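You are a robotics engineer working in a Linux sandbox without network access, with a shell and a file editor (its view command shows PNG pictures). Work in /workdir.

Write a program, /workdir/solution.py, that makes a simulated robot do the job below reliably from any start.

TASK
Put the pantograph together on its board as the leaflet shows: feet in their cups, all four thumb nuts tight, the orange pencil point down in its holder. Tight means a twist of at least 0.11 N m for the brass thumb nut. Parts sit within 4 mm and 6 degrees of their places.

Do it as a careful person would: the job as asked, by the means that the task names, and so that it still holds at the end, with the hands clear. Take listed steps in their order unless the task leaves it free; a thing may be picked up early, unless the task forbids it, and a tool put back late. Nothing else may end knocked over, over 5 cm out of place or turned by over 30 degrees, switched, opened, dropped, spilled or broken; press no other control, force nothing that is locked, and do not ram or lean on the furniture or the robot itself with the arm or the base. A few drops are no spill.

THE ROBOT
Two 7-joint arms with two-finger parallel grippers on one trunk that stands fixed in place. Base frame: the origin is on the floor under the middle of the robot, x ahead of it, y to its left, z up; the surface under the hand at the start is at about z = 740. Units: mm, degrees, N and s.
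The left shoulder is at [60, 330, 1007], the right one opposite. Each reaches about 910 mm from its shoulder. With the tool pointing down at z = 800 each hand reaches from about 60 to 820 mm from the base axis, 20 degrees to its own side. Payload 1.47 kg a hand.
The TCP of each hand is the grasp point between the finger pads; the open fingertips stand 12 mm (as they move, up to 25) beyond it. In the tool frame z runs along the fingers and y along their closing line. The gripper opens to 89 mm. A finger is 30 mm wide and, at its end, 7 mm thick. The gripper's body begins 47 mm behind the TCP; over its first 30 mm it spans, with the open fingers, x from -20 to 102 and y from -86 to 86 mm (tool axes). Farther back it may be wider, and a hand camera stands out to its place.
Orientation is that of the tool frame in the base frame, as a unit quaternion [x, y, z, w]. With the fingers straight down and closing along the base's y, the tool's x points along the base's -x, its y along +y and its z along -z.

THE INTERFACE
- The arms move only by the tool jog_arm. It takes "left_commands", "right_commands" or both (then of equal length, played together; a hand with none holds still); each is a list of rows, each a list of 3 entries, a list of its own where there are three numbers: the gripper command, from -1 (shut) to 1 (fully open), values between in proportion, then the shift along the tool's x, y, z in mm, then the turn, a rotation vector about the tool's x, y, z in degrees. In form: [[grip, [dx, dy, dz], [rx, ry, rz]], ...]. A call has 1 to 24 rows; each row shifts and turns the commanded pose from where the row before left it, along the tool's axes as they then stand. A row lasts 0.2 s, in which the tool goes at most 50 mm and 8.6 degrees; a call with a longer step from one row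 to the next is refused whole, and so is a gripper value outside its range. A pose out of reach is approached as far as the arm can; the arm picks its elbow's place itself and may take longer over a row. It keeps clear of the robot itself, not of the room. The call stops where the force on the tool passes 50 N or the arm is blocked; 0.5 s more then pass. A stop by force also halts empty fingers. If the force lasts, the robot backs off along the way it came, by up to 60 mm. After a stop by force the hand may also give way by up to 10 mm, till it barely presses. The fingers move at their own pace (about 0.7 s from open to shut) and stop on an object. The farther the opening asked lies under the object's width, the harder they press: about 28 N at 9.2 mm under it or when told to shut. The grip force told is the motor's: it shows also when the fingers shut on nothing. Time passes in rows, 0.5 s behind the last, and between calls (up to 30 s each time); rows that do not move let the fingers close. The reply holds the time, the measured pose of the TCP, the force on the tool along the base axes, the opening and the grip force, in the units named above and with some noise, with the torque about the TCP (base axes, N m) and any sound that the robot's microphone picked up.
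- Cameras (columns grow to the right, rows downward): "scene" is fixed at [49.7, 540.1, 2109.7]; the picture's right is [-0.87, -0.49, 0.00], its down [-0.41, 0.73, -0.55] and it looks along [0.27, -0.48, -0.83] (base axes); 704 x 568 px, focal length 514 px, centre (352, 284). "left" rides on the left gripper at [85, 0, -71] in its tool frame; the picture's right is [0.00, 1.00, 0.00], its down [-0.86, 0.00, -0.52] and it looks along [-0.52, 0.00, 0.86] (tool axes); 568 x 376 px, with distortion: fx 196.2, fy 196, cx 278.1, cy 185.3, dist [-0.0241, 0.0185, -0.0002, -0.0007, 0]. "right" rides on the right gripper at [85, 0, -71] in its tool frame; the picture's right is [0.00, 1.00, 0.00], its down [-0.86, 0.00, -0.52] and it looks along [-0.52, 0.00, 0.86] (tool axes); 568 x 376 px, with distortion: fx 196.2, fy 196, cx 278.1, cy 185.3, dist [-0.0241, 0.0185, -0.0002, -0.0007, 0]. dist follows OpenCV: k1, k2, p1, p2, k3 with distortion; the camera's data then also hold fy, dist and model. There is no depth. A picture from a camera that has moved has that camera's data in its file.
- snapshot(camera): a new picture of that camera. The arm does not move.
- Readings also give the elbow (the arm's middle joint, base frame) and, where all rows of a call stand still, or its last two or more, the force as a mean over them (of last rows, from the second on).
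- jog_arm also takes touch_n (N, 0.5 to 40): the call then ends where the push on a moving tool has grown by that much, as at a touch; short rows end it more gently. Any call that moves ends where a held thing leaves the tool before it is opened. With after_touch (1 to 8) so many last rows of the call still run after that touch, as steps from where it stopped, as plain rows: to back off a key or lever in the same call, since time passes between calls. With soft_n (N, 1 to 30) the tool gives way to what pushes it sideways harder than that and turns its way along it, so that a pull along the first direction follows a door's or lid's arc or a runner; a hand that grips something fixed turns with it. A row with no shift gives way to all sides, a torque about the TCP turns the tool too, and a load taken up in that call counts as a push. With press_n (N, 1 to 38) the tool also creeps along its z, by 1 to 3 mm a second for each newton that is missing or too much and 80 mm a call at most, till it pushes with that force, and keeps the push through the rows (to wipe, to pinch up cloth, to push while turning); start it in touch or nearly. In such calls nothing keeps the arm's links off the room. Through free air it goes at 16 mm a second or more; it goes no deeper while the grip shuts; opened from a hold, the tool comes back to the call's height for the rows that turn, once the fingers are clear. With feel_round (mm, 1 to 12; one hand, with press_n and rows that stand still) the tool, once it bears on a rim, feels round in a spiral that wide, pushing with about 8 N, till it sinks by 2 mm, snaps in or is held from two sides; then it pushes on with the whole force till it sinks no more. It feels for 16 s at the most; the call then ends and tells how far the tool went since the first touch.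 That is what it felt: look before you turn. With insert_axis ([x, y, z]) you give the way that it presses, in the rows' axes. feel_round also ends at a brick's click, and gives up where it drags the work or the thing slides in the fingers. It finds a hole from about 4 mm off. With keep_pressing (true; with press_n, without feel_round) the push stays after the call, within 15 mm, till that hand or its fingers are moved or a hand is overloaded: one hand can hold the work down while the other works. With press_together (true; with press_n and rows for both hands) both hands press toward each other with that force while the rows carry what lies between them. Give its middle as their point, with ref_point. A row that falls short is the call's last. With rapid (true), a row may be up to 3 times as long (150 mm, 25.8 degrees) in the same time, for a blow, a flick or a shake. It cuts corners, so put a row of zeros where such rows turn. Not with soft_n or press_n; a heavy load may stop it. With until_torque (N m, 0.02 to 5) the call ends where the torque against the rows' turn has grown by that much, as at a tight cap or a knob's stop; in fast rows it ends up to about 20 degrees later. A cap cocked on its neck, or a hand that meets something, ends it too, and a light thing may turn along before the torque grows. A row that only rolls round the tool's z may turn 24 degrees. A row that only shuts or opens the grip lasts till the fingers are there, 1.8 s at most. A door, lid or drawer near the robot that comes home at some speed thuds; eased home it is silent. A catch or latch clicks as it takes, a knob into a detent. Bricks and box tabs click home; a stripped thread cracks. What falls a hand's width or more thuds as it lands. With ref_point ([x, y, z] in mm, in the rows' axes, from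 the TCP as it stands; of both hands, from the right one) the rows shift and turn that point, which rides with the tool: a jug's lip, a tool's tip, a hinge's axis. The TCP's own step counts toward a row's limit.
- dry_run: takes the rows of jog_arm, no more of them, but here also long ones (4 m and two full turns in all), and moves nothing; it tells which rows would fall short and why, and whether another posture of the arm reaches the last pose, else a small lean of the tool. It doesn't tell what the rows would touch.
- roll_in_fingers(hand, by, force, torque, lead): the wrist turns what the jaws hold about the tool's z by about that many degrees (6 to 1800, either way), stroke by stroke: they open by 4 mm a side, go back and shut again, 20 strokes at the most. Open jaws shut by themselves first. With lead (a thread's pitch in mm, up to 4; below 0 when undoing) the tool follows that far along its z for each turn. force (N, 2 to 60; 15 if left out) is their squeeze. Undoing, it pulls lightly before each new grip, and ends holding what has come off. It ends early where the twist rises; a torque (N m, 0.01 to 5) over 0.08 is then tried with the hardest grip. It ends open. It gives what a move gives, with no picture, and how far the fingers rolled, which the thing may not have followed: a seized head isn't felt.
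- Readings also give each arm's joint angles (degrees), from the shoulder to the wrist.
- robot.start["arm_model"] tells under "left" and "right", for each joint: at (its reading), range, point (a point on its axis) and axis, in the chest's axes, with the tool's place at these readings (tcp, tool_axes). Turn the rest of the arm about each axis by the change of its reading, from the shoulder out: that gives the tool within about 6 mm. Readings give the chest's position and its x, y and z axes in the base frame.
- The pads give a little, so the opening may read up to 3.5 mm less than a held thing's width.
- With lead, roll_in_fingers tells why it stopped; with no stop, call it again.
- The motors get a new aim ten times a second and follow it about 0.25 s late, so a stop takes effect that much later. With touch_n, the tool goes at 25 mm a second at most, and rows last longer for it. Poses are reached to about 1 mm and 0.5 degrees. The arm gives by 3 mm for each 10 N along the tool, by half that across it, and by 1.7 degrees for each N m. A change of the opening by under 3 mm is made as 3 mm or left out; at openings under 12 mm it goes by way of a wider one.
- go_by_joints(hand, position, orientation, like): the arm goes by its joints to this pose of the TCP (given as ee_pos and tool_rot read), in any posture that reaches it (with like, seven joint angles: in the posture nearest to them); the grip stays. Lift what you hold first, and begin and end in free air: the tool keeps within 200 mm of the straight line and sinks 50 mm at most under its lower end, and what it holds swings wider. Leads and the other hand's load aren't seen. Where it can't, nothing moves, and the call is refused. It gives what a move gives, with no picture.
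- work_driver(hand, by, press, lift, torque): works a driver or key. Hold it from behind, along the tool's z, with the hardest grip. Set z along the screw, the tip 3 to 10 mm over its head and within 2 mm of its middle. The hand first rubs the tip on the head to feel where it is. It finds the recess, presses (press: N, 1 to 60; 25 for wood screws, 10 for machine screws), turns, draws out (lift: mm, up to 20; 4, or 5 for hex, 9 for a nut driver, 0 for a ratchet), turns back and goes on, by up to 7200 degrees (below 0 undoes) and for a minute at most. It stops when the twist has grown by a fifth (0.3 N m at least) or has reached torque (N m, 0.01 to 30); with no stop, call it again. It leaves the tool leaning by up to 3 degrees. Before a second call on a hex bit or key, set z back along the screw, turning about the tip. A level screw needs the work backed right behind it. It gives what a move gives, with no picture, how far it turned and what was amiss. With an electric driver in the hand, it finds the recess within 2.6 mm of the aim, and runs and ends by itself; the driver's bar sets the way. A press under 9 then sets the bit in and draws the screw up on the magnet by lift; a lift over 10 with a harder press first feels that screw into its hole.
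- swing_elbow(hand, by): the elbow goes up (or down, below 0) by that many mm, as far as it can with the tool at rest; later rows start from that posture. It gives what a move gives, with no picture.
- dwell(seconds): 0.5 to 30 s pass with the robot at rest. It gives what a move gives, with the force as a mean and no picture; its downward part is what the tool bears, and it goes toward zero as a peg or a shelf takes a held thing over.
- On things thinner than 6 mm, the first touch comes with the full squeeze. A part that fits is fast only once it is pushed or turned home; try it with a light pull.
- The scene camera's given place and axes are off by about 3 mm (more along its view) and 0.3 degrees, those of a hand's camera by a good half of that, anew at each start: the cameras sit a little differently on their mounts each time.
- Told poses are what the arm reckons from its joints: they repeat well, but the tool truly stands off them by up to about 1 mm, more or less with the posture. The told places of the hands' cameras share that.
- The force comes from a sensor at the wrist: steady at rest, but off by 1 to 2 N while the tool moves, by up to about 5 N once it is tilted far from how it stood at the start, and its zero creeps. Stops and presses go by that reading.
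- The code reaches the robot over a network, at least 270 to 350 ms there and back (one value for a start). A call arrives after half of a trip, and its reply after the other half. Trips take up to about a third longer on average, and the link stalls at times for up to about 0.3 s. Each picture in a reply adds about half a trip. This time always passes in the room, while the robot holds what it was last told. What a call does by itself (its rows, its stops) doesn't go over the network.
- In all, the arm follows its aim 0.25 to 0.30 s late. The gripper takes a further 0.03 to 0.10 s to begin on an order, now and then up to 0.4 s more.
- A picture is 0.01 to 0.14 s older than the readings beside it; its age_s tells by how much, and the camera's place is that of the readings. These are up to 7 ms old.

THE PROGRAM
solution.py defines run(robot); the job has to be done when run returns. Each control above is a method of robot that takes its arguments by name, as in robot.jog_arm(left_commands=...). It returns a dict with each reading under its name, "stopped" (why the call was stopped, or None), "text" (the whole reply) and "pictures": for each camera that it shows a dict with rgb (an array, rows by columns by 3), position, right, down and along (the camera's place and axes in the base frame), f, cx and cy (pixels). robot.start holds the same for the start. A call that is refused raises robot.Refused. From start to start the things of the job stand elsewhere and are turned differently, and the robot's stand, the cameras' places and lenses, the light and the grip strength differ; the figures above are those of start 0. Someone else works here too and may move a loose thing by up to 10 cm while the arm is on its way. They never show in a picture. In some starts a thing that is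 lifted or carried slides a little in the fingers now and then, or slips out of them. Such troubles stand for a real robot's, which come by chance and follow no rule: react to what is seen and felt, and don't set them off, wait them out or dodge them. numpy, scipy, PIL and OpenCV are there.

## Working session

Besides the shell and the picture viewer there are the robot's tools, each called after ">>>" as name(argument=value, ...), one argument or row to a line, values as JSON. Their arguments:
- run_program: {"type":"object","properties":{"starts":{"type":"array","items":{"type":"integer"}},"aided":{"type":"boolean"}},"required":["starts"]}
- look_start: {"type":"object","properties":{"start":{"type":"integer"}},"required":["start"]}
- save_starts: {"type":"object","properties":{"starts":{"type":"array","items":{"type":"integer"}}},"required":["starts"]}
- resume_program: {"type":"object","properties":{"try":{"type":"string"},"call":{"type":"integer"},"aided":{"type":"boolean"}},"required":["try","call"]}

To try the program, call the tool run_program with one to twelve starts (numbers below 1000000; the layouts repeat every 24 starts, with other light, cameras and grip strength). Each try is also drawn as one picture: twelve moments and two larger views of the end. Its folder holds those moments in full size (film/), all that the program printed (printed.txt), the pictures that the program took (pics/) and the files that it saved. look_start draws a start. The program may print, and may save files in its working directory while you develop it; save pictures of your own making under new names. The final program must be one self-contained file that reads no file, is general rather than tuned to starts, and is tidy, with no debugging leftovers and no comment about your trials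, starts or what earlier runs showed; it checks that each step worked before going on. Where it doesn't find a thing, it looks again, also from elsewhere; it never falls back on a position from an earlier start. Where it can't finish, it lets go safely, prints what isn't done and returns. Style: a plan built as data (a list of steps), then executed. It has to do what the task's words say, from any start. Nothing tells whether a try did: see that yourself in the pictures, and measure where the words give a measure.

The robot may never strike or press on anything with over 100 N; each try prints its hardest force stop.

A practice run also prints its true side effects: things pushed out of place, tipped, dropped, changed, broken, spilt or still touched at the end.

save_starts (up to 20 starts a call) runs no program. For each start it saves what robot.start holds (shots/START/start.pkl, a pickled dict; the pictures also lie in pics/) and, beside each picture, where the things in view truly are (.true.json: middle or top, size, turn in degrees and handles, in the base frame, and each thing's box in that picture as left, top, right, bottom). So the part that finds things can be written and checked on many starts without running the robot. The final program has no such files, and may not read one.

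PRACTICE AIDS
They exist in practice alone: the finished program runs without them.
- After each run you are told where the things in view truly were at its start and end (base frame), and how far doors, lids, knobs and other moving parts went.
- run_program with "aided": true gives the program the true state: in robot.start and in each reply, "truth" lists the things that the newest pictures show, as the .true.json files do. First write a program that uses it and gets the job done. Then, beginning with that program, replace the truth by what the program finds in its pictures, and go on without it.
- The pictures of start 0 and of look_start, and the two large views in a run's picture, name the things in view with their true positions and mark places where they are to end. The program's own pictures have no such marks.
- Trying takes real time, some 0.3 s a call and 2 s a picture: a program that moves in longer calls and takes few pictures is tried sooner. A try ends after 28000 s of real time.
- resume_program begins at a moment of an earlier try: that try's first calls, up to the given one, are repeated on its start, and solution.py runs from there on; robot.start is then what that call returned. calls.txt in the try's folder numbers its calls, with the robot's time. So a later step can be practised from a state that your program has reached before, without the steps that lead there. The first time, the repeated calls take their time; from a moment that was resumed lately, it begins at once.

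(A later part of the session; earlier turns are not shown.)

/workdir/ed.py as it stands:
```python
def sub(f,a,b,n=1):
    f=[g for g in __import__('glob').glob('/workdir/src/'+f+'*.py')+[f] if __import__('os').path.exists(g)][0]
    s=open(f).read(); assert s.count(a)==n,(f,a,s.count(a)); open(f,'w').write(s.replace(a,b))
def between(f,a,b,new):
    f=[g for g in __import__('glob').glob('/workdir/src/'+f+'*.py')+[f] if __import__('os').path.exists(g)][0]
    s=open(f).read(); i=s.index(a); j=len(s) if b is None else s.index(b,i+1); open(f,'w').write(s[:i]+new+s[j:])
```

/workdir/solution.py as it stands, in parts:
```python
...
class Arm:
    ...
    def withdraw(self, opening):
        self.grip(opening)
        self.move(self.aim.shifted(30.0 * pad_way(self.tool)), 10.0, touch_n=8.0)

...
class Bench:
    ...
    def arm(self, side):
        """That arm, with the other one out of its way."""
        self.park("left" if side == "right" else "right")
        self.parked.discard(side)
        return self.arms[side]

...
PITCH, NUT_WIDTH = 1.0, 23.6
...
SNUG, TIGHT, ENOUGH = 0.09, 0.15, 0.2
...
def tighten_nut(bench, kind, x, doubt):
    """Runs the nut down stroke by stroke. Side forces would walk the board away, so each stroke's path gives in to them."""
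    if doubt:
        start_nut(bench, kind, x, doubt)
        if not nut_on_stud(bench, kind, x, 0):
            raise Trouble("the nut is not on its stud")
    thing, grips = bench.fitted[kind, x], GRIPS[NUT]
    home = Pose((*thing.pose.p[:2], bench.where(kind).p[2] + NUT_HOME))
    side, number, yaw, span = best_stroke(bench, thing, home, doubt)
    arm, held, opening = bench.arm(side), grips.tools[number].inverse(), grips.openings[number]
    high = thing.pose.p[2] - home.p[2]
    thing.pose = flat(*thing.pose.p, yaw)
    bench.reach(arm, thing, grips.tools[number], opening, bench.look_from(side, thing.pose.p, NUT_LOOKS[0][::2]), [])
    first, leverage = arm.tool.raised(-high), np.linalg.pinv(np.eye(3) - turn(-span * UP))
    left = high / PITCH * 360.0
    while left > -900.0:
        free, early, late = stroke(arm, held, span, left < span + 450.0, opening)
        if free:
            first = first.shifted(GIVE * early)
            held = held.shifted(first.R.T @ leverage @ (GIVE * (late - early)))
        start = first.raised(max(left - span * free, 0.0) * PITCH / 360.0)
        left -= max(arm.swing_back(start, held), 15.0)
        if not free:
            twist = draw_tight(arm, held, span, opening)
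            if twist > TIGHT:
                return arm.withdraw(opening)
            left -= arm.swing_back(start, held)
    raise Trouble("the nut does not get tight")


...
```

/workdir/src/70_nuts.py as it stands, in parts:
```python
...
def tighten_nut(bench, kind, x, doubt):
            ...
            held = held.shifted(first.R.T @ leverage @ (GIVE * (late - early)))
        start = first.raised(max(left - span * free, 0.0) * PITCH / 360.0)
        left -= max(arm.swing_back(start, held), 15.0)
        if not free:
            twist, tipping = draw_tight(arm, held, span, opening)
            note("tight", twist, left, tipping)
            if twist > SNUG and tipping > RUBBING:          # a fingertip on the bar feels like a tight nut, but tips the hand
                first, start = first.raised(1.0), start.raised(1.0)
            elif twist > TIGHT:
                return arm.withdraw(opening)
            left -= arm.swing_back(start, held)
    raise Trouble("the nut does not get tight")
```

View /workdir/v/a.png

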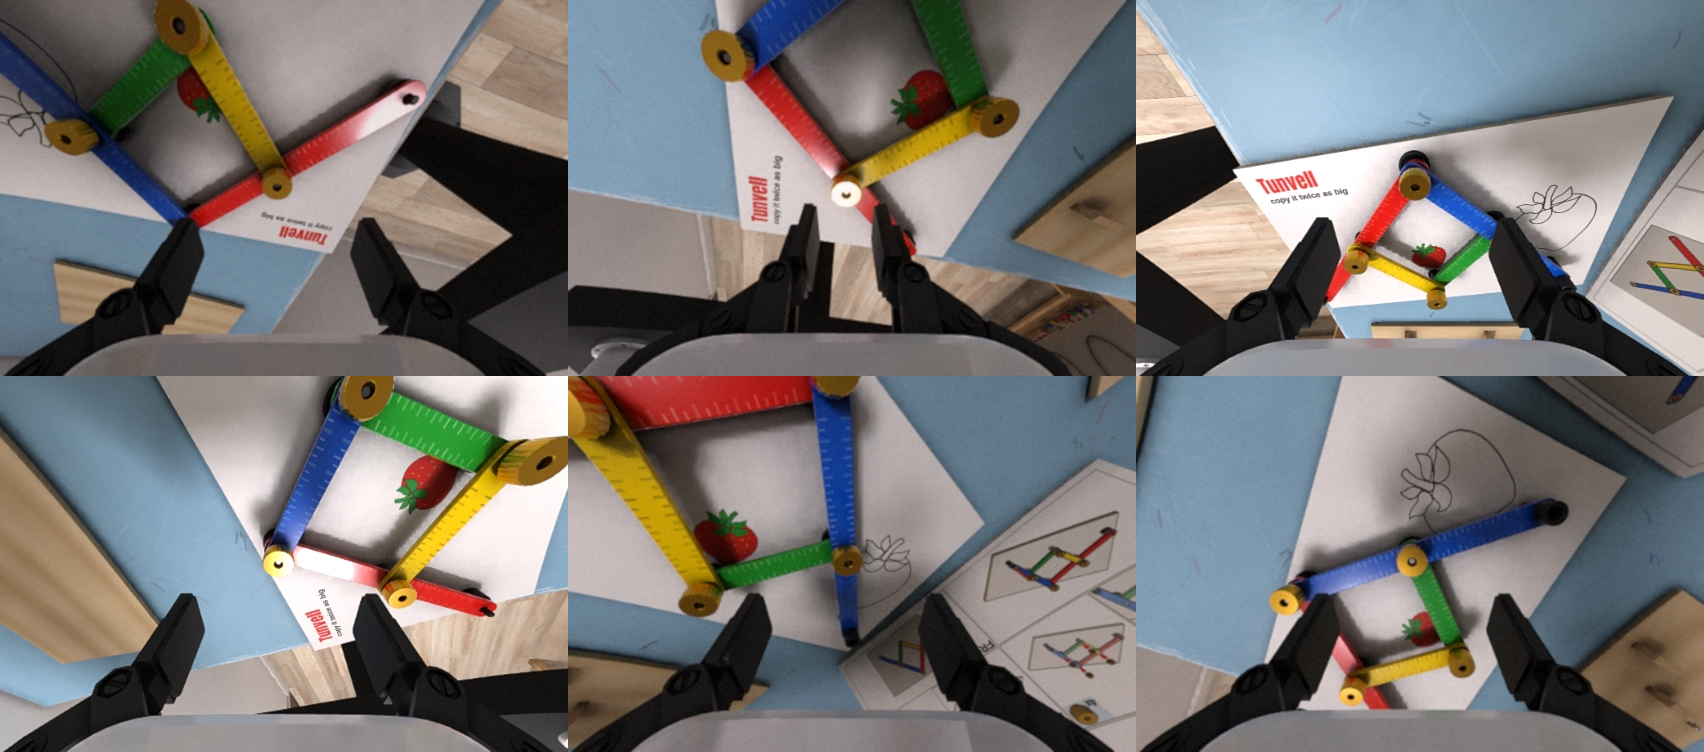

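```bash
cd /workdir && grep -hE -B1 "no longer where it was" runs/*/log.txt | grep "fit reach" | awk '{k=$6" "$7; for(i=1;i<=NF;i++) if($i=="s") print k, $(i+1)}' | sort | tr '\n' ';'; echo; grep -hE "fit reach (red|green|blue|yellow|orange|pencil).* \([0-9]+\) " runs/0[34]*_start*/log.txt | awk '{for(i=1;i<=NF;i++) if($i=="s") print $(i+1)}' | sort -n | head -30 | tr '\n' ' '; cat src/40*
```

```text
green bar 0.00;red bar 0.00;red bar 0.08;thumb nut 0.00;thumb nut 0.00;thumb nut 0.00;thumb nut 0.00;thumb nut 0.00;thumb nut 0.00;thumb nut 0.19;thumb nut 0.21;thumb nut 0.31;thumb nut 0.35;yellow bar 0.28;yellow bar 0.30;
0.00 0.00 0.08 0.39 0.39 0.42 0.43 0.43 0.44 0.44 0.48 0.49 0.50 0.51 0.51 0.51 0.51 0.52 0.52 0.52 0.53 0.53 0.53 0.54 0.54 0.54 0.54 0.54 0.55 0.55 

# ---------------------------------------------------------------- moving

def pad_way(tool):
    """The way out of a grip: as near to straight up as the plane of the pads allows."""
    return unit(UP - tool.R[:, 1] * tool.R[2, 1])


def search_pattern(forward, spacing):
    """Level offsets to try one after the other: first none, and farthest along that way, in which the camera judges worst."""
    forward = unit(forward * [1.0, 1.0, 0.0])
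    steps = ((0, 0), (-1, 0), (1, 0), (0, -1), (0, 1), (-2, 0), (2, 0), (-1, 1), (1, -1), (1, 1), (-1, -1))
    return [spacing * (along * forward + aside * np.cross(UP, forward)) for along, aside in steps]


class Arm:
    """One arm: turns wanted poses into rows and keeps its newest readings."""

    def __init__(self, robot, side):
        self.robot, self.side, self.model = robot, side, robot.start["arm_model"][side]
        self.asked, self.mount, self.zeros = 89.0, Pose(), np.zeros(7)
        self.read(robot.start)
        self.aim = self.tool

    def read(self, reply):
        side = self.side
        self.reply = reply
        self.told = Pose(reply[side + "_ee_pos"], Rotation.from_quat(reply[side + "_tool_rot"]).as_matrix())
        self.force = np.array(reply[side + "_force"], float)
        self.torque = np.array(reply[side + "_ft_torque"], float)
        self.opening = float(reply[side + "_grip_width"])
        self.joints = np.array(reply[side + "_joint angles"], float)
        link, self.hinges = Pose(CHEST), []
        for point, axis, angle in zip(self.model["point"], unit(self.model["axis"]), self.joints - self.model["at"]):
            self.hinges.append((link(point), link.R @ axis))
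            link = bent(link, self.hinges[-1:], [angle])
        self.tool = bent(self.told, self.hinges, self.zeros)

    def regauge(self, errors):
        """Allows for what pictures have shown of the camera's seat and of the joints' zeros."""
        self.mount, self.zeros = nudged(self.mount, errors[:6]), self.zeros + errors[6:]
        self.read(self.reply)

    def row(self, start, end):
        step = start.inverse() @ end
        return [float(np.clip(self.asked / 44.5 - 1.0, -1.0, 1.0)), step.p.tolist(), turn_of(step.R).tolist()]

    def send(self, rows, end, **options):
        """Plays rows that lead to `end`; tells whether they all ran."""
        self.read(self.robot.jog_arm(**{self.side + "_commands": rows}, **options))
        self.aim = end
        self.resync()
        return not self.reply["stopped"]

    def follow(self, poses, **options):
        for first in range(0, len(poses), 24):
            batch = [self.aim] + poses[first:first + 24]
            if not self.send([self.row(a, b) for a, b in zip(batch, batch[1:])], batch[-1], **options):
                return False
        return True

    def line(self, start, goal, step=40.0):
        """Poses on the straight way, turning the way round that the wrist allows."""
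        first = angles_of(start.R)
        change = wrap(angles_of(goal.R) - first)
        if abs(change[0]) > 40.0:
            outward = [bearing(pose.p - SHOULDER[self.side]) for pose in (start, goal)]
            spins = [wrap(angles_of(pose.R)[0] - way) for pose, way in zip((start, goal), outward)]
            change[0] = spins[1] - spins[0] + outward[1] - outward[0]
        count = max(1, math.ceil(np.linalg.norm(goal.p - start.p) / step), math.ceil(np.abs(change).sum() / 8.4))
        return [Pose(start.p + (goal.p - start.p) * i / count, attitude(*(first + change * i / count)))
                for i in range(1, count + 1)]

    def move(self, goal, step=40.0, **options):
        return self.follow(self.line(self.aim, goal, step), **options)

    def travel(self, goal, relief, load=()):
        """Goes up, across and down to a pose, as low as the hand and the points it carries allow."""
        points = np.vstack([*hand_points(round(self.opening)), *load])
        least_bend = min(30.0, *posture(self.side, stack([self.aim, goal]))[2]) - 1.0
        height = min(self.aim.p[2], goal.p[2])
        for _ in range(8):
            up, over = (pose.raised(max(0.0, height - pose.p[2])) for pose in (self.aim, goal))
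            across = [eased(self.side, pose, FULL_REACH, least_bend) for pose in [up] + self.line(up, over, 30.0)]
            lack = 12.0 - relief.gap(stack(across), points, relief.wide).min()
            if lack < 0.0 or height > 1000.0:
                break
            height += lack + 3.0
        poses = [self.aim]
        for pose in self.line(self.aim, across[0], 20.0) + across + self.line(across[-1], goal, 20.0):
            if np.linalg.norm(pose.p - poses[-1].p) > 0.01 or np.abs(pose.R - poses[-1].R).max() > 1e-4:
                poses += self.line(poses[-1], pose, 48.0)
        twisted = np.cumsum(abs(np.diff(posture(self.side, stack(poses + [goal]))[1])))
        for stretch in np.unique(twisted // 45.0):
            part = [pose for pose, twist in zip(poses[1:] + [goal], twisted) if twist // 45.0 == stretch]
            if not self.follow(part) or self.correct(part[-1], 3.0) > 6.0:
                reason = self.reply["stopped"] or "out of reach"
                raise Trouble(f"the {self.side} hand did not get to {np.round(goal.p)}: {reason}")
            self.tidy()

    def jump(self, goal):
        """Goes by the joints, high over the table, into the posture with the elbow on top."""
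        mirror = 1.0 if self.side == "right" else -1.0
        _, twist, bend, spin = posture(self.side, goal)
        like = [mirror * bearing(goal.p - SHOULDER[self.side]), 15.0, 0.0, 110.0, mirror * twist, bend, mirror * spin]
        self.read(self.robot.go_by_joints(hand=self.side, position=goal.p.tolist(), like=[float(angle) for angle in like],
                                          orientation=Rotation.from_matrix(goal.R).as_quat().tolist()))
        self.aim = goal
        self.resync()

    def resync(self):
        if self.reply["stopped"] or np.linalg.norm(self.tool.p - self.aim.p) > 6.0:
            self.aim = self.tool

    def tidy(self):
        """Brings the elbow back on top: rows let it drift, until the shoulder runs out of travel."""
        aim = self.aim
        if 28.0 < abs(self.joints[2]) < 75.0 and self.joints[1] > 12.0:
            self.robot.swing_elbow(hand=self.side, by=250.0)
            self.rest()
            self.correct(aim, 2.0)
        elif abs(self.joints[2]) > 28.0:
            self.move(eased(self.side, aim.raised(max(0.0, SAFE_HEIGHT - aim.p[2]))))
            self.jump(self.aim)
            self.move(aim, 25.0)

    def correct(self, goal, within, tries=1):
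        """Makes up for what the measured pose lacks of the goal; gives the distance that is left."""
        for _ in range(tries):
            if max(np.linalg.norm(goal.p - self.tool.p), 1.4 * np.linalg.norm(turn_of(goal.R @ self.tool.R.T))) < within:
                break
            self.aim = self.tool
            self.follow(self.line(self.aim, goal, 8.0) + [goal] * 3)
        return np.linalg.norm(goal.p - self.tool.p)

    def settle(self, goal, within=0.25, tries=4):
        self.follow(self.line(self.aim, goal, 8.0) + [goal] * 3)
        self.correct(goal, within, tries)

    def lower(self, height, force=3.0):
        """Brings a held thing gently down, on past what only rubs; gives the height at which the hand ends."""
        for _ in range(5):
            before = self.tool.p[2]
            arrived = self.move(self.aim.raised(height - self.aim.p[2]), 1.5, touch_n=force)
            if self.opening < 3.0:
                raise Trouble(f"the {self.side} hand has lost what it held")
            if arrived or before - self.tool.p[2] < 1.0:
                break
        return self.tool.p[2]

    def insert(self, goal, depth, spacing):
        """Comes down on a pose at the bottom of a fit that deep, trying round about; tells whether it got in."""
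        for offset in search_pattern(goal.R[:, 0], spacing):
            self.settle(goal.shifted(offset).raised(depth + 3.0))
            left = self.lower(goal.p[2] - 2.5, 4.0) - goal.p[2]
            note("insert", offset, left, self.tool.p - goal.p, self.force)
            if left < 0.6 * depth:
                return True
            self.move(self.aim.raised(depth + 4.0 - left), 4.0)
        return False

    def swing_back(self, goal, held):
        """Goes back to a pose by turning about the upright axis of what stands between the fingers; gives the angle."""
        now, then = self.aim @ held, goal @ held
        angle = (then.yaw - now.yaw + 20.0) % 360.0 - 20.0
        self.follow([now.shifted((then.p - now.p) * share) @ spun(UP * angle * share) @ held.inverse()
                     for share in np.linspace(0.0, 1.0, math.ceil(abs(angle) / 8.01) + 1)[1:]] + [goal])
        self.tidy()
        self.correct(goal, 1.1)
        return angle

    def grip(self, opening):
        self.asked = opening
        self.send([self.row(self.aim, self.aim)], self.aim)
        return self.opening

    def withdraw(self, opening):
        self.grip(opening)
        self.move(self.aim.shifted(30.0 * pad_way(self.tool)), 10.0, touch_n=8.0)

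    def rest(self):
        self.read(self.robot.dwell(seconds=0.5))

    def look(self):
        self.rest()
        return View(self.robot.snapshot(camera=self.side)["pictures"][self.side], self)

    def facing(self, point, distance, swing, high, lean=0.0):
        """A tool pose that has the point `high` degrees above the middle of the picture, from about that far.

        The hand is spun by `swing` from having its camera outward, and leans outward as far as the reach asks.
        """
        for lean in np.arange(lean, lean + 31.0, 5.0):
            R = attitude(bearing(point - SHOULDER[self.side]), lean) @ turn(-UP * swing)
            sight = R @ turn([0.0, high - CAMERA_TILT, 0.0]) @ UP
            tool = Pose(point - sight * distance - R @ CAMERA_IN_TOOL, R)
            if posture(self.side, tool)[0] < EASY_REACH:
                break
        return eased(self.side, tool)
```

```bash
cd /workdir && python3 - <<'E'
from ed import *
sub('70', '''    left = high / PITCH * 360.0
    while''', '''    left, twists = high / PITCH * 360.0, [0.0]
    while''')
sub('70', '''            elif twist > TIGHT:
                return arm.withdraw(opening)
''', '''            elif twist > ENOUGH or min(twist, max(twists)) > TIGHT:         # weak pads slip early, so they draw twice
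                return arm.withdraw(opening)
            else:
                twists.append(twist)
''')
E
tail -32 src/70*; rm -rf src_046; cp -r src src_046; python3 final.py; cp solution.py final_046.py; python3 -c "import solution"; grep -n "note(" solution.py; awk '{ if (length($0)>m) m=length($0)} END{print m}' solution.py; grep -hE " tight " runs/04[25]_start*/log.txt | awk '{print $5}' | sort -n | uniq -c | tr '\n' ';'
```

```text
        start_nut(bench, kind, x, doubt)
        if not nut_on_stud(bench, kind, x, 0):
            raise Trouble("the nut is not on its stud")
    thing, grips = bench.fitted[kind, x], GRIPS[NUT]
    home = Pose((*thing.pose.p[:2], bench.where(kind).p[2] + NUT_HOME))
    side, number, yaw, span = best_stroke(bench, thing, home, doubt)
    note("stroke", side, grips.tools[number].inverse(), yaw, span)
    arm, held, opening = bench.arm(side), grips.tools[number].inverse(), grips.openings[number]
    high = thing.pose.p[2] - home.p[2]
    thing.pose = flat(*thing.pose.p, yaw)
    bench.reach(arm, thing, grips.tools[number], opening, bench.look_from(side, thing.pose.p, NUT_LOOKS[0][::2]), [])
    first, leverage = arm.tool.raised(-high), np.linalg.pinv(np.eye(3) - turn(-span * UP))
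    left, twists = high / PITCH * 360.0, [0.0]
    while left > -900.0:
        free, early, late = stroke(arm, held, span, left < span + 450.0, opening)
        note("  late", late, held.p, left)
        if free:
            first = first.shifted(GIVE * early)
            held = held.shifted(first.R.T @ leverage @ (GIVE * (late - early)))
        start = first.raised(max(left - span * free, 0.0) * PITCH / 360.0)
        left -= max(arm.swing_back(start, held), 15.0)
        if not free:
            twist, tipping = draw_tight(arm, held, span, opening)
            note("tight", twist, left, tipping)
            if twist > SNUG and tipping > RUBBING:          # a fingertip on the bar feels like a tight nut, but tips the hand
                first, start = first.raised(1.0), start.raised(1.0)
            elif twist > ENOUGH or min(twist, max(twists)) > TIGHT:         # weak pads slip early, so they draw twice
                return arm.withdraw(opening)
            else:
                twists.append(twist)
            left -= arm.swing_back(start, held)
    raise Trouble("the nut does not get tight")
1996 lines; longest 130 ; over 130: 0 ; over 120: 43
unused local survey doubt
unused local surveyed look
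unknown set()
130
      1 -0.03;      2 -0.00;      1 0.00;      7 0.01;     12 0.02;      4 0.03;      7 0.04;      4 0.05;      1 0.13;      2 0.15;      3 0.16;      5 0.17;      3 0.18;      2 0.19;     11 0.20;      9 0.21;     14 0.22;     12 0.23;     12 0.24;      6 0.25;      5 0.26;      3 0.28;      3 0.29;
```

>>> run_program(
  starts=[120,121,122,123,124,125,126,127,128,129,130,131],
)

```text
start 120: the program ran to its end; ended at 2588 s after 1277 calls; force stops 0; side effects: none; picture: runs/046_start120/film.png
truly, at the start (base frame, mm): pantograph board middle [738.0, 100.0, 760.0], turned -91.0 degrees; red pantograph bar middle [696.0, 461.0, 768.0], turned 4.0 degrees; green pantograph bar middle [617.0, 381.0, 764.0], turned 33.0 degrees; blue pantograph bar middle [735.0, -150.0, 770.0], turned 0.0 degrees; yellow pantograph bar middle [735.0, -210.0, 773.0], turned 0.0 degrees; jumbo pencil middle [701.0, 522.0, 801.0], turned -86.0 degrees; brass thumb nut middle [647.0, -332.0, 748.0], turned -113.0 degrees; brass thumb nut middle [693.0, -251.0, 757.0], turned 158.0 degrees; brass thumb nut middle [601.0, -195.0, 757.0], turned 61.0 degrees; brass thumb nut middle [850.0, -215.0, 757.0], turned -167.0 degrees; upper bar board middle [735.0, -210.0, 755.0], turned -90.0 degrees
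truly, at the end (base frame, mm): pantograph board middle [738.0, 100.0, 760.0], turned -91.0 degrees; red pantograph bar middle [760.0, 191.0, 771.0], turned -44.0 degrees; green pantograph bar middle [716.0, 82.0, 771.0], turned -43.0 degrees; blue pantograph bar middle [756.0, 44.0, 772.0], turned -139.0 degrees; yellow pantograph bar middle [718.0, 156.0, 775.0], turned 41.0 degrees; jumbo pencil middle [672.0, -26.0, 804.0], turned 155.0 degrees; brass thumb nut middle [839.0, 115.0, 786.0], turned 10.0 degrees; brass thumb nut middle [756.0, 44.0, 786.0], turned -129.0 degrees; brass thumb nut middle [676.0, 120.0, 786.0], turned 50.0 degrees; brass thumb nut middle [760.0, 191.0, 786.0], turned -32.0 degrees; lower bar board middle [696.0, 461.0, 765.0], turned -86.0 degrees; upper bar board middle [735.0, -210.0, 755.0], turned -90.0 degrees
The pantograph is put together.

start 121: the program ran to its end; ended at 2398 s after 1120 calls; force stops 0; side effects: none; picture: runs/046_start121/film.png
truly, at the start (base frame, mm): pantograph board middle [658.0, 76.0, 760.0], turned 87.0 degrees; red pantograph bar middle [668.0, 425.0, 768.0], turned -10.0 degrees; green pantograph bar middle [619.0, 354.0, 768.0], turned -7.0 degrees; blue pantograph bar middle [627.0, -192.0, 770.0], turned -11.0 degrees; yellow pantograph bar middle [696.0, -252.0, 773.0], turned -3.0 degrees; jumbo pencil middle [688.0, 483.0, 801.0], turned -100.0 degrees; brass thumb nut middle [819.0, -375.0, 748.0], turned 16.0 degrees; brass thumb nut middle [593.0, -346.0, 752.0], turned 5.0 degrees; brass thumb nut middle [778.0, -267.0, 757.0], turned 25.0 degrees; brass thumb nut middle [773.0, -343.0, 757.0], turned -10.0 degrees; lower bar board middle [668.0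, 425.0, 765.0], turned -100.0 degrees
truly, at the end (base frame, mm): pantograph board middle [658.0, 76.0, 760.0], turned 87.0 degrees; red pantograph bar middle [634.0, -14.0, 771.0], turned 135.0 degrees; green pantograph bar middle [680.0, 94.0, 771.0], turned 135.0 degrees; blue pantograph bar middle [642.0, 133.0, 772.0], turned 39.0 degrees; yellow pantograph bar middle [676.0, 20.0, 775.0], turned 39.0 degrees; jumbo pencil middle [727.0, 203.0, 804.0], turned 155.0 degrees; brass thumb nut middle [719.0, 55.0, 786.0], turned 52.0 degrees; brass thumb nut middle [642.0, 133.0, 786.0], turned 45.0 degrees; brass thumb nut middle [556.0, 63.0, 786.0], turned 10.0 degrees; brass thumb nut middle [634.0, -14.0, 786.0], turned 8.0 degrees; lower bar board middle [668.0, 425.0, 765.0], turned -100.0 degrees; upper bar board middle [696.0, -252.0, 755.0], turned -93.0 degrees
The pantograph is put together.

start 122: the program ran to its end; ended at 2941 s after 1457 calls; force stops 0; side effects: none; picture: runs/046_start122/film.png
truly, at the start (base frame, mm): pantograph board middle [715.0, 45.0, 760.0], turned -95.0 degrees; red pantograph bar middle [683.0, 423.0, 768.0], turned -14.0 degrees; green pantograph bar middle [596.0, 367.0, 768.0], turned -33.0 degrees; blue pantograph bar middle [678.0, -209.0, 770.0], turned 1.0 degrees; yellow pantograph bar middle [679.0, -269.0, 773.0], turned 1.0 degrees; jumbo pencil middle [707.0, 480.0, 801.0], turned -104.0 degrees; brass thumb nut middle [699.0, -301.0, 757.0], turned -160.0 degrees; brass thumb nut middle [618.0, -338.0, 757.0], turned 15.0 degrees; brass thumb nut middle [546.0, -299.0, 757.0], turned -67.0 degrees; brass thumb nut middle [736.0, -347.0, 757.0], turned -165.0 degrees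; upper bar board middle [679.0, -269.0, 755.0], turned -89.0 degrees
truly, at the end (base frame, mm): pantograph board middle [715.0, 44.0, 760.0], turned -95.0 degrees; red pantograph bar middle [743.0, 134.0, 771.0], turned -47.0 degrees; green pantograph bar middle [692.0, 28.0, 771.0], turned -47.0 degrees; blue pantograph bar middle [729.0, -13.0, 772.0], turned -143.0 degrees; yellow pantograph bar middle [699.0, 101.0, 775.0], turned 37.0 degrees; jumbo pencil middle [640.0, -79.0, 804.0], turned 135.0 degrees; brass thumb nut middle [655.0, 68.0, 786.0], turned -64.0 degrees; brass thumb nut middle [818.0, 53.0, 786.0], turned 107.0 degrees; brass thumb nut middle [743.0, 134.0, 786.0], turned -108.0 degrees; brass thumb nut middle [730.0, -13.0, 786.0], turned -104.0 degrees; lower bar board middle [684.0, 423.0, 765.0], turned -104.0 degrees; upper bar board middle [679.0, -269.0, 755.0], turned -89.0 degrees
The pantograph is put together.

start 123: the program ran to its end; ended at 2722 s after 1362 calls; force stops 0; side effects: none; picture: runs/046_start123/film.png
truly, at the start (base frame, mm): pantograph board middle [726.0, 65.0, 760.0], turned -91.0 degrees; red pantograph bar middle [699.0, 375.0, 768.0], turned 2.0 degrees; green pantograph bar middle [701.0, 315.0, 768.0], turned 2.0 degrees; blue pantograph bar middle [816.0, -200.0, 767.0], turned 2.0 degrees; yellow pantograph bar middle [685.0, -260.0, 773.0], turned 0.0 degrees; jumbo pencil middle [706.0, 436.0, 801.0], turned -88.0 degrees; brass thumb nut middle [571.0, -362.0, 752.0], turned 0.0 degrees; brass thumb nut middle [623.0, -374.0, 748.0], turned -174.0 degrees; brass thumb nut middle [546.0, -256.0, 757.0], turned 83.0 degrees; brass thumb nut middle [670.0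, -361.0, 752.0], turned -1.0 degrees; upper bar board middle [685.0, -260.0, 755.0], turned -90.0 degrees
truly, at the end (base frame, mm): pantograph board middle [725.0, 65.0, 760.0], turned -91.0 degrees; red pantograph bar middle [747.0, 155.0, 771.0], turned -43.0 degrees; green pantograph bar middle [703.0, 46.0, 771.0], turned -44.0 degrees; blue pantograph bar middle [743.0, 8.0, 772.0], turned -139.0 degrees; yellow pantograph bar middle [705.0, 120.0, 775.0], turned 41.0 degrees; jumbo pencil middle [660.0, -65.0, 804.0], turned 108.0 degrees; brass thumb nut middle [827.0, 80.0, 786.0], turned -136.0 degrees; brass thumb nut middle [743.0, 8.0, 786.0], turned -97.0 degrees; brass thumb nut middle [664.0, 84.0, 786.0], turned 72.0 degrees; brass thumb nut middle [747.0, 155.0, 786.0], turned 137.0 degrees; lower bar board middle [699.0, 375.0, 765.0], turned -88.0 degrees; upper bar board middle [685.0, -260.0, 755.0], turned -90.0 degrees
The pantograph is put together.

start 124: the program ran to its end; ended at 2517 s after 1229 calls; force stops 0; side effects: none; picture: runs/046_start124/film.png
truly, at the start (base frame, mm): pantograph board middle [694.0, 7.0, 760.0], turned -92.0 degrees; red pantograph bar middle [604.0, 392.0, 768.0], turned 2.0 degrees; green pantograph bar middle [662.0, 237.0, 759.0], turned 8.0 degrees; blue pantograph bar middle [692.0, -243.0, 770.0], turned 2.0 degrees; yellow pantograph bar middle [650.0, -299.0, 773.0], turned 0.0 degrees; jumbo pencil middle [676.0, 430.0, 801.0], turned -91.0 degrees; brass thumb nut middle [547.0, -336.0, 757.0], turned -64.0 degrees; brass thumb nut middle [799.0, -316.0, 750.0], turned 158.0 degrees; brass thumb nut middle [551.0, -408.0, 748.0], turned -97.0 degrees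; brass thumb nut middle [651.0, -321.0, 757.0], turned 92.0 degrees; upper bar board middle [650.0, -299.0, 755.0], turned -90.0 degrees; lower bar board middle [665.0, 370.0, 765.0], turned -91.0 degrees
truly, at the end (base frame, mm): pantograph board middle [694.0, 7.0, 760.0], turned -92.0 degrees; red pantograph bar middle [716.0, 98.0, 771.0], turned -44.0 degrees; green pantograph bar middle [673.0, -11.0, 771.0], turned -44.0 degrees; blue pantograph bar middle [712.0, -49.0, 772.0], turned -140.0 degrees; yellow pantograph bar middle [675.0, 63.0, 775.0], turned 41.0 degrees; jumbo pencil middle [627.0, -120.0, 804.0], turned 76.0 degrees; brass thumb nut middle [712.0, -49.0, 786.0], turned 15.0 degrees; brass thumb nut middle [716.0, 98.0, 786.0], turned -142.0 degrees; brass thumb nut middle [796.0, 22.0, 786.0], turned 21.0 degrees; brass thumb nut middle [633.0, 27.0, 786.0], turned 82.0 degrees; lower bar board middle [665.0, 370.0, 765.0], turned -91.0 degrees; upper bar board middle [650.0, -299.0, 755.0], turned -90.0 degrees
The pantograph is put together.

start 125: the program ran to its end; ended at 2806 s after 1404 calls; force stops 0; side effects: none; picture: runs/046_start125/film.png
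truly, at the start (base frame, mm): pantograph board middle [717.0, 89.0, 760.0], turned -88.0 degrees; red pantograph bar middle [727.0, 450.0, 768.0], turned 0.0 degrees; green pantograph bar middle [708.0, 365.0, 764.0], turned 169.0 degrees; blue pantograph bar middle [735.0, -150.0, 770.0], turned 0.0 degrees; yellow pantograph bar middle [735.0, -210.0, 773.0], turned 0.0 degrees; jumbo pencil middle [737.0, 511.0, 801.0], turned -90.0 degrees; brass thumb nut middle [596.0, -335.0, 748.0], turned -21.0 degrees; brass thumb nut middle [713.0, -313.0, 752.0], turned 175.0 degrees; brass thumb nut middle [617.0, -212.0, 757.0], turned -164.0 degrees; brass thumb nut middle [883.0, -244.0, 752.0], turned -117.0 degrees; upper bar board middle [735.0, -210.0, 755.0], turned -90.0 degrees; lower bar board middle [727.0, 450.0, 765.0], turned -90.0 degrees
truly, at the end (base frame, mm): pantograph board middle [717.0, 93.0, 760.0], turned -88.0 degrees; red pantograph bar middle [735.0, 185.0, 771.0], turned -41.0 degrees; green pantograph bar middle [697.0, 74.0, 771.0], turned -41.0 degrees; blue pantograph bar middle [739.0, 38.0, 772.0], turned -136.0 degrees; yellow pantograph bar middle [694.0, 147.0, 775.0], turned 43.0 degrees; jumbo pencil middle [659.0, -38.0, 804.0], turned -165.0 degrees; brass thumb nut middle [818.0, 114.0, 786.0], turned 110.0 degrees; brass thumb nut middle [738.0, 38.0, 786.0], turned 124.0 degrees; brass thumb nut middle [655.0, 109.0, 786.0], turned 113.0 degrees; brass thumb nut middle [735.0, 185.0, 786.0], turned -149.0 degrees; lower bar board middle [727.0, 450.0, 765.0], turned -90.0 degrees; upper bar board middle [735.0, -210.0, 755.0], turned -90.0 degrees
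The pantograph is put together.

start 126: the program ran to its end; ended at 2706 s after 1325 calls; force stops 0; side effects: none; picture: runs/046_start126/film.png
truly, at the start (base frame, mm): pantograph board middle [702.0, 126.0, 760.0], turned -92.0 degrees; red pantograph bar middle [725.0, 449.0, 768.0], turned -2.0 degrees; green pantograph bar middle [723.0, 389.0, 768.0], turned -2.0 degrees; blue pantograph bar middle [683.0, -118.0, 752.0], turned -1.0 degrees; yellow pantograph bar middle [737.0, -225.0, 773.0], turned -3.0 degrees; jumbo pencil middle [736.0, 509.0, 801.0], turned -92.0 degrees; brass thumb nut middle [676.0, -197.0, 757.0], turned 63.0 degrees; brass thumb nut middle [687.0, -263.0, 757.0], turned -76.0 degrees; brass thumb nut middle [639.0, -299.0, 757.0], turned -13.0 degrees; brass thumb nut middle [843.0, -205.0, 757.0], turned -113.0 degrees
truly, at the end (base frame, mm): pantograph board middle [702.0, 127.0, 760.0], turned -92.0 degrees; red pantograph bar middle [725.0, 217.0, 771.0], turned -45.0 degrees; green pantograph bar middle [680.0, 109.0, 771.0], turned -45.0 degrees; blue pantograph bar middle [719.0, 71.0, 772.0], turned -140.0 degrees; yellow pantograph bar middle [683.0, 182.0, 775.0], turned 39.0 degrees; jumbo pencil middle [634.0, 1.0, 804.0], turned 150.0 degrees; brass thumb nut middle [640.0, 147.0, 786.0], turned -10.0 degrees; brass thumb nut middle [719.0, 70.0, 786.0], turned 30.0 degrees; brass thumb nut middle [803.0, 140.0, 786.0], turned -2.0 degrees; brass thumb nut middle [725.0, 217.0, 786.0], turned -39.0 degrees; lower bar board middle [725.0, 449.0, 765.0], turned -92.0 degrees; upper bar board middle [737.0, -225.0, 755.0], turned -93.0 degrees
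The pantograph is put together.

start 127: the program ran to its end; ended at 2283 s after 1088 calls; force stops 0; side effects: none; picture: runs/046_start127/film.png
truly, at the start (base frame, mm): pantograph board middle [664.0, 119.0, 760.0], turned -87.0 degrees; red pantograph bar middle [722.0, 460.0, 768.0], turned -6.0 degrees; green pantograph bar middle [775.0, 398.0, 768.0], turned -172.0 degrees; blue pantograph bar middle [533.0, -214.0, 751.0], turned -88.0 degrees; yellow pantograph bar middle [706.0, -198.0, 773.0], turned 1.0 degrees; jumbo pencil middle [738.0, 520.0, 801.0], turned -96.0 degrees; brass thumb nut middle [822.0, -333.0, 748.0], turned -21.0 degrees; brass thumb nut middle [769.0, -334.0, 748.0], turned 178.0 degrees; brass thumb nut middle [602.0, -216.0, 757.0], turned -28.0 degrees; brass thumb nut middle [678.0, -314.0, 748.0], turned -102.0 degrees; upper bar board middle [706.0, -198.0, 755.0], turned -89.0 degrees
truly, at the end (base frame, mm): pantograph board middle [664.0, 119.0, 760.0], turned -87.0 degrees; red pantograph bar middle [679.0, 211.0, 771.0], turned -39.0 degrees; green pantograph bar middle [644.0, 99.0, 771.0], turned -39.0 degrees; blue pantograph bar middle [686.0, 64.0, 772.0], turned -136.0 degrees; yellow pantograph bar middle [640.0, 173.0, 775.0], turned 45.0 degrees; jumbo pencil middle [606.0, -13.0, 804.0], turned 159.0 degrees; brass thumb nut middle [764.0, 141.0, 786.0], turned -51.0 degrees; brass thumb nut middle [686.0, 64.0, 786.0], turned -116.0 degrees; brass thumb nut middle [601.0, 134.0, 786.0], turned 81.0 degrees; brass thumb nut middle [679.0, 211.0, 786.0], turned 23.0 degrees; lower bar board middle [723.0, 460.0, 765.0], turned -96.0 degrees; upper bar board middle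 [706.0, -198.0, 755.0], turned -89.0 degrees
The pantograph is put together.

start 128: the program ran to its end; ended at 3485 s after 1687 calls; force stops 1, the hardest at 55 N; side effects: none; picture: runs/046_start128/film.png
truly, at the start (base frame, mm): pantograph board middle [707.0, 46.0, 760.0], turned -88.0 degrees; red pantograph bar middle [700.0, 388.0, 768.0], turned 1.0 degrees; green pantograph bar middle [766.0, 276.0, 759.0], turned 175.0 degrees; blue pantograph bar middle [671.0, -199.0, 770.0], turned 1.0 degrees; yellow pantograph bar middle [672.0, -259.0, 773.0], turned 1.0 degrees; jumbo pencil middle [708.0, 449.0, 801.0], turned -89.0 degrees; brass thumb nut middle [826.0, -382.0, 748.0], turned -175.0 degrees; brass thumb nut middle [628.0, -359.0, 750.0], turned 51.0 degrees; brass thumb nut middle [586.0, -256.0, 757.0], turned -43.0 degrees; brass thumb nut middle [583.0, -305.0, 757.0], turned -141.0 degrees; upper bar board middle [672.0, -259.0, 755.0], turned -89.0 degrees
truly, at the end (base frame, mm): pantograph board middle [662.0, 68.0, 760.0], turned -74.0 degrees; red pantograph bar middle [599.0, 109.0, 772.0], turned -68.0 degrees; green pantograph bar middle [515.0, 27.0, 760.0], turned -68.0 degrees; blue pantograph bar middle [535.0, -23.0, 761.0], turned -164.0 degrees; yellow pantograph bar middle [546.0, 93.0, 770.0], turned 17.0 degrees; brass thumb nut middle [638.0, 6.0, 792.0], turned 166.0 degrees; brass thumb nut middle [534.0, -24.0, 775.0], turned 164.0 degrees; brass thumb nut middle [493.0, 77.0, 775.0], turned -8.0 degrees; brass thumb nut middle [597.0, 108.0, 787.0], turned 153.0 degrees; lower bar board middle [700.0, 388.0, 765.0], turned -89.0 degrees; upper bar board middle [672.0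, -259.0, 755.0], turned -89.0 degrees
Could not set a nut on the red bar's end stud: the thumb nut is not to be found. Not done: set a nut on the red bar's end stud; tighten the nut on the red bar's end stud; set the pencil in its holder.

start 129: the program ran to its end; ended at 2622 s after 1283 calls; force stops 0; side effects: none; picture: runs/046_start129/film.png
truly, at the start (base frame, mm): pantograph board middle [684.0, 125.0, 760.0], turned -174.0 degrees; red pantograph bar middle [682.0, 406.0, 768.0], turned -14.0 degrees; green pantograph bar middle [668.0, 348.0, 768.0], turned -14.0 degrees; blue pantograph bar middle [556.0, -226.0, 754.0], turned 82.0 degrees; yellow pantograph bar middle [685.0, -245.0, 773.0], turned -9.0 degrees; jumbo pencil middle [706.0, 463.0, 801.0], turned -104.0 degrees; brass thumb nut middle [756.0, -240.0, 757.0], turned -150.0 degrees; brass thumb nut middle [606.0, -317.0, 757.0], turned -156.0 degrees; brass thumb nut middle [763.0, -319.0, 757.0], turned -84.0 degrees; brass thumb nut middle [810.0, -301.0, 757.0], turned -69.0 degrees
truly, at the end (base frame, mm): pantograph board middle [683.0, 125.0, 760.0], turned -174.0 degrees; red pantograph bar middle [776.0, 114.0, 771.0], turned -126.0 degrees; green pantograph bar middle [662.0, 144.0, 771.0], turned -126.0 degrees; blue pantograph bar middle [630.0, 100.0, 772.0], turned 138.0 degrees; yellow pantograph bar middle [735.0, 151.0, 775.0], turned -42.0 degrees; jumbo pencil middle [549.0, 174.0, 805.0], turned 91.0 degrees; brass thumb nut middle [629.0, 100.0, 786.0], turned -177.0 degrees; brass thumb nut middle [776.0, 114.0, 786.0], turned 148.0 degrees; brass thumb nut middle [711.0, 26.0, 786.0], turned -84.0 degrees; brass thumb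 nut middle [695.0, 188.0, 786.0], turned 33.0 degrees; lower bar board middle [682.0, 406.0, 765.0], turned -104.0 degrees; upper bar board middle [685.0, -245.0, 755.0], turned -99.0 degrees
The pantograph is put together.

start 130: the program ran to its end; ended at 2569 s after 1284 calls; force stops 0; side effects: none; picture: runs/046_start130/film.png
truly, at the start (base frame, mm): pantograph board middle [712.0, 61.0, 760.0], turned -93.0 degrees; red pantograph bar middle [654.0, 419.0, 768.0], turned -9.0 degrees; green pantograph bar middle [570.0, 358.0, 764.0], turned 155.0 degrees; blue pantograph bar middle [685.0, -200.0, 770.0], turned 0.0 degrees; yellow pantograph bar middle [685.0, -260.0, 773.0], turned 0.0 degrees; jumbo pencil middle [696.0, 480.0, 801.0], turned -96.0 degrees; brass thumb nut middle [775.0, -320.0, 757.0], turned 153.0 degrees; brass thumb nut middle [594.0, -277.0, 757.0], turned 89.0 degrees; brass thumb nut middle [551.0, -244.0, 757.0], turned -162.0 degrees; brass thumb nut middle [667.0, -378.0, 748.0], turned 98.0 degrees; upper bar board middle [685.0, -261.0, 755.0], turned -90.0 degrees
truly, at the end (base frame, mm): pantograph board middle [713.0, 61.0, 760.0], turned -93.0 degrees; red pantograph bar middle [738.0, 151.0, 771.0], turned -45.0 degrees; green pantograph bar middle [690.0, 43.0, 771.0], turned -46.0 degrees; blue pantograph bar middle [729.0, 4.0, 772.0], turned -141.0 degrees; yellow pantograph bar middle [695.0, 117.0, 775.0], turned 39.0 degrees; jumbo pencil middle [643.0, -64.0, 804.0], turned 116.0 degrees; brass thumb nut middle [729.0, 4.0, 786.0], turned 110.0 degrees; brass thumb nut middle [738.0, 151.0, 786.0], turned 76.0 degrees; brass thumb nut middle [652.0, 82.0, 786.0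], turned -170.0 degrees; brass thumb nut middle [815.0, 73.0, 786.0], turned -12.0 degrees; lower bar board middle [680.0, 421.0, 765.0], turned -96.0 degrees; upper bar board middle [685.0, -261.0, 755.0], turned -90.0 degrees
The pantograph is put together.

start 131: the program ran to its end; ended at 2411 s after 1154 calls; force stops 0; side effects: none; picture: runs/046_start131/film.png
truly, at the start (base frame, mm): pantograph board middle [682.0, 3.0, 760.0], turned 4.0 degrees; red pantograph bar middle [707.0, 366.0, 768.0], turned -8.0 degrees; green pantograph bar middle [702.0, 295.0, 768.0], turned 174.0 degrees; blue pantograph bar middle [671.0, -211.0, 756.0], turned 179.0 degrees; yellow pantograph bar middle [678.0, -310.0, 773.0], turned -6.0 degrees; jumbo pencil middle [725.0, 425.0, 801.0], turned -98.0 degrees; brass thumb nut middle [630.0, -268.0, 757.0], turned -18.0 degrees; brass thumb nut middle [802.0, -395.0, 757.0], turned -119.0 degrees; brass thumb nut middle [657.0, -370.0, 757.0], turned 99.0 degrees; brass thumb nut middle [793.0, -345.0, 757.0], turned 82.0 degrees; upper bar board middle [678.0, -310.0, 755.0], turned -96.0 degrees; lower bar board middle [707.0, 366.0, 765.0], turned -98.0 degrees
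truly, at the end (base frame, mm): pantograph board middle [682.0, 3.0, 760.0], turned 4.0 degrees; red pantograph bar middle [590.0, 16.0, 771.0], turned 52.0 degrees; green pantograph bar middle [703.0, -17.0, 771.0], turned 52.0 degrees; blue pantograph bar middle [737.0, 27.0, 772.0], turned -44.0 degrees; yellow pantograph bar middle [629.0, -22.0, 775.0], turned -44.0 degrees; jumbo pencil middle [817.0, -49.0, 804.0], turned 160.0 degrees; brass thumb nut middle [589.0, 16.0, 786.0], turned 15.0 degrees; brass thumb nut middle [737.0, 26.0, 786.0], turned -132.0 degrees; brass thumb nut middle [668.0, -60.0, 786.0], turned 92.0 degrees; brass thumb nut middle [657.0, 103.0, 786.0], turned 37.0 degrees; lower bar board middle [707.0, 366.0, 765.0], turned -98.0 degrees; upper bar board middle [678.0, -310.0, 755.0], turned -96.0 degrees
The pantograph is put together.
```

```bash
cd /workdir; ls runs/046_start128 runs/046_start128/film; grep -nE "stop|sound|thud" runs/046_start128/calls.txt | grep -v "touch\|torque" | cut -c1-260 | head -40; sed -n '1,6p' runs/046_start128/calls.txt | cut -c1-250
```

```text
runs/046_start128:
calls.txt
film
film.png
pics
printed.txt
solution.py

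runs/046_start128/film:
00_0s.png
01_83s.png
02_151s.png
03_312s.png
04_603s.png
05_921s.png
06_1141s.png
07_1561s.png
08_2134s.png
09_2763s.png
10_3068s.png
11_3485s.png
1 3.9 s go_by_joints
2 7.7 s go_by_joints
3 8.8 s jog_arm
4 10.8 s go_by_joints
5 12.2 s dwell
6 12.7 s snapshot
```

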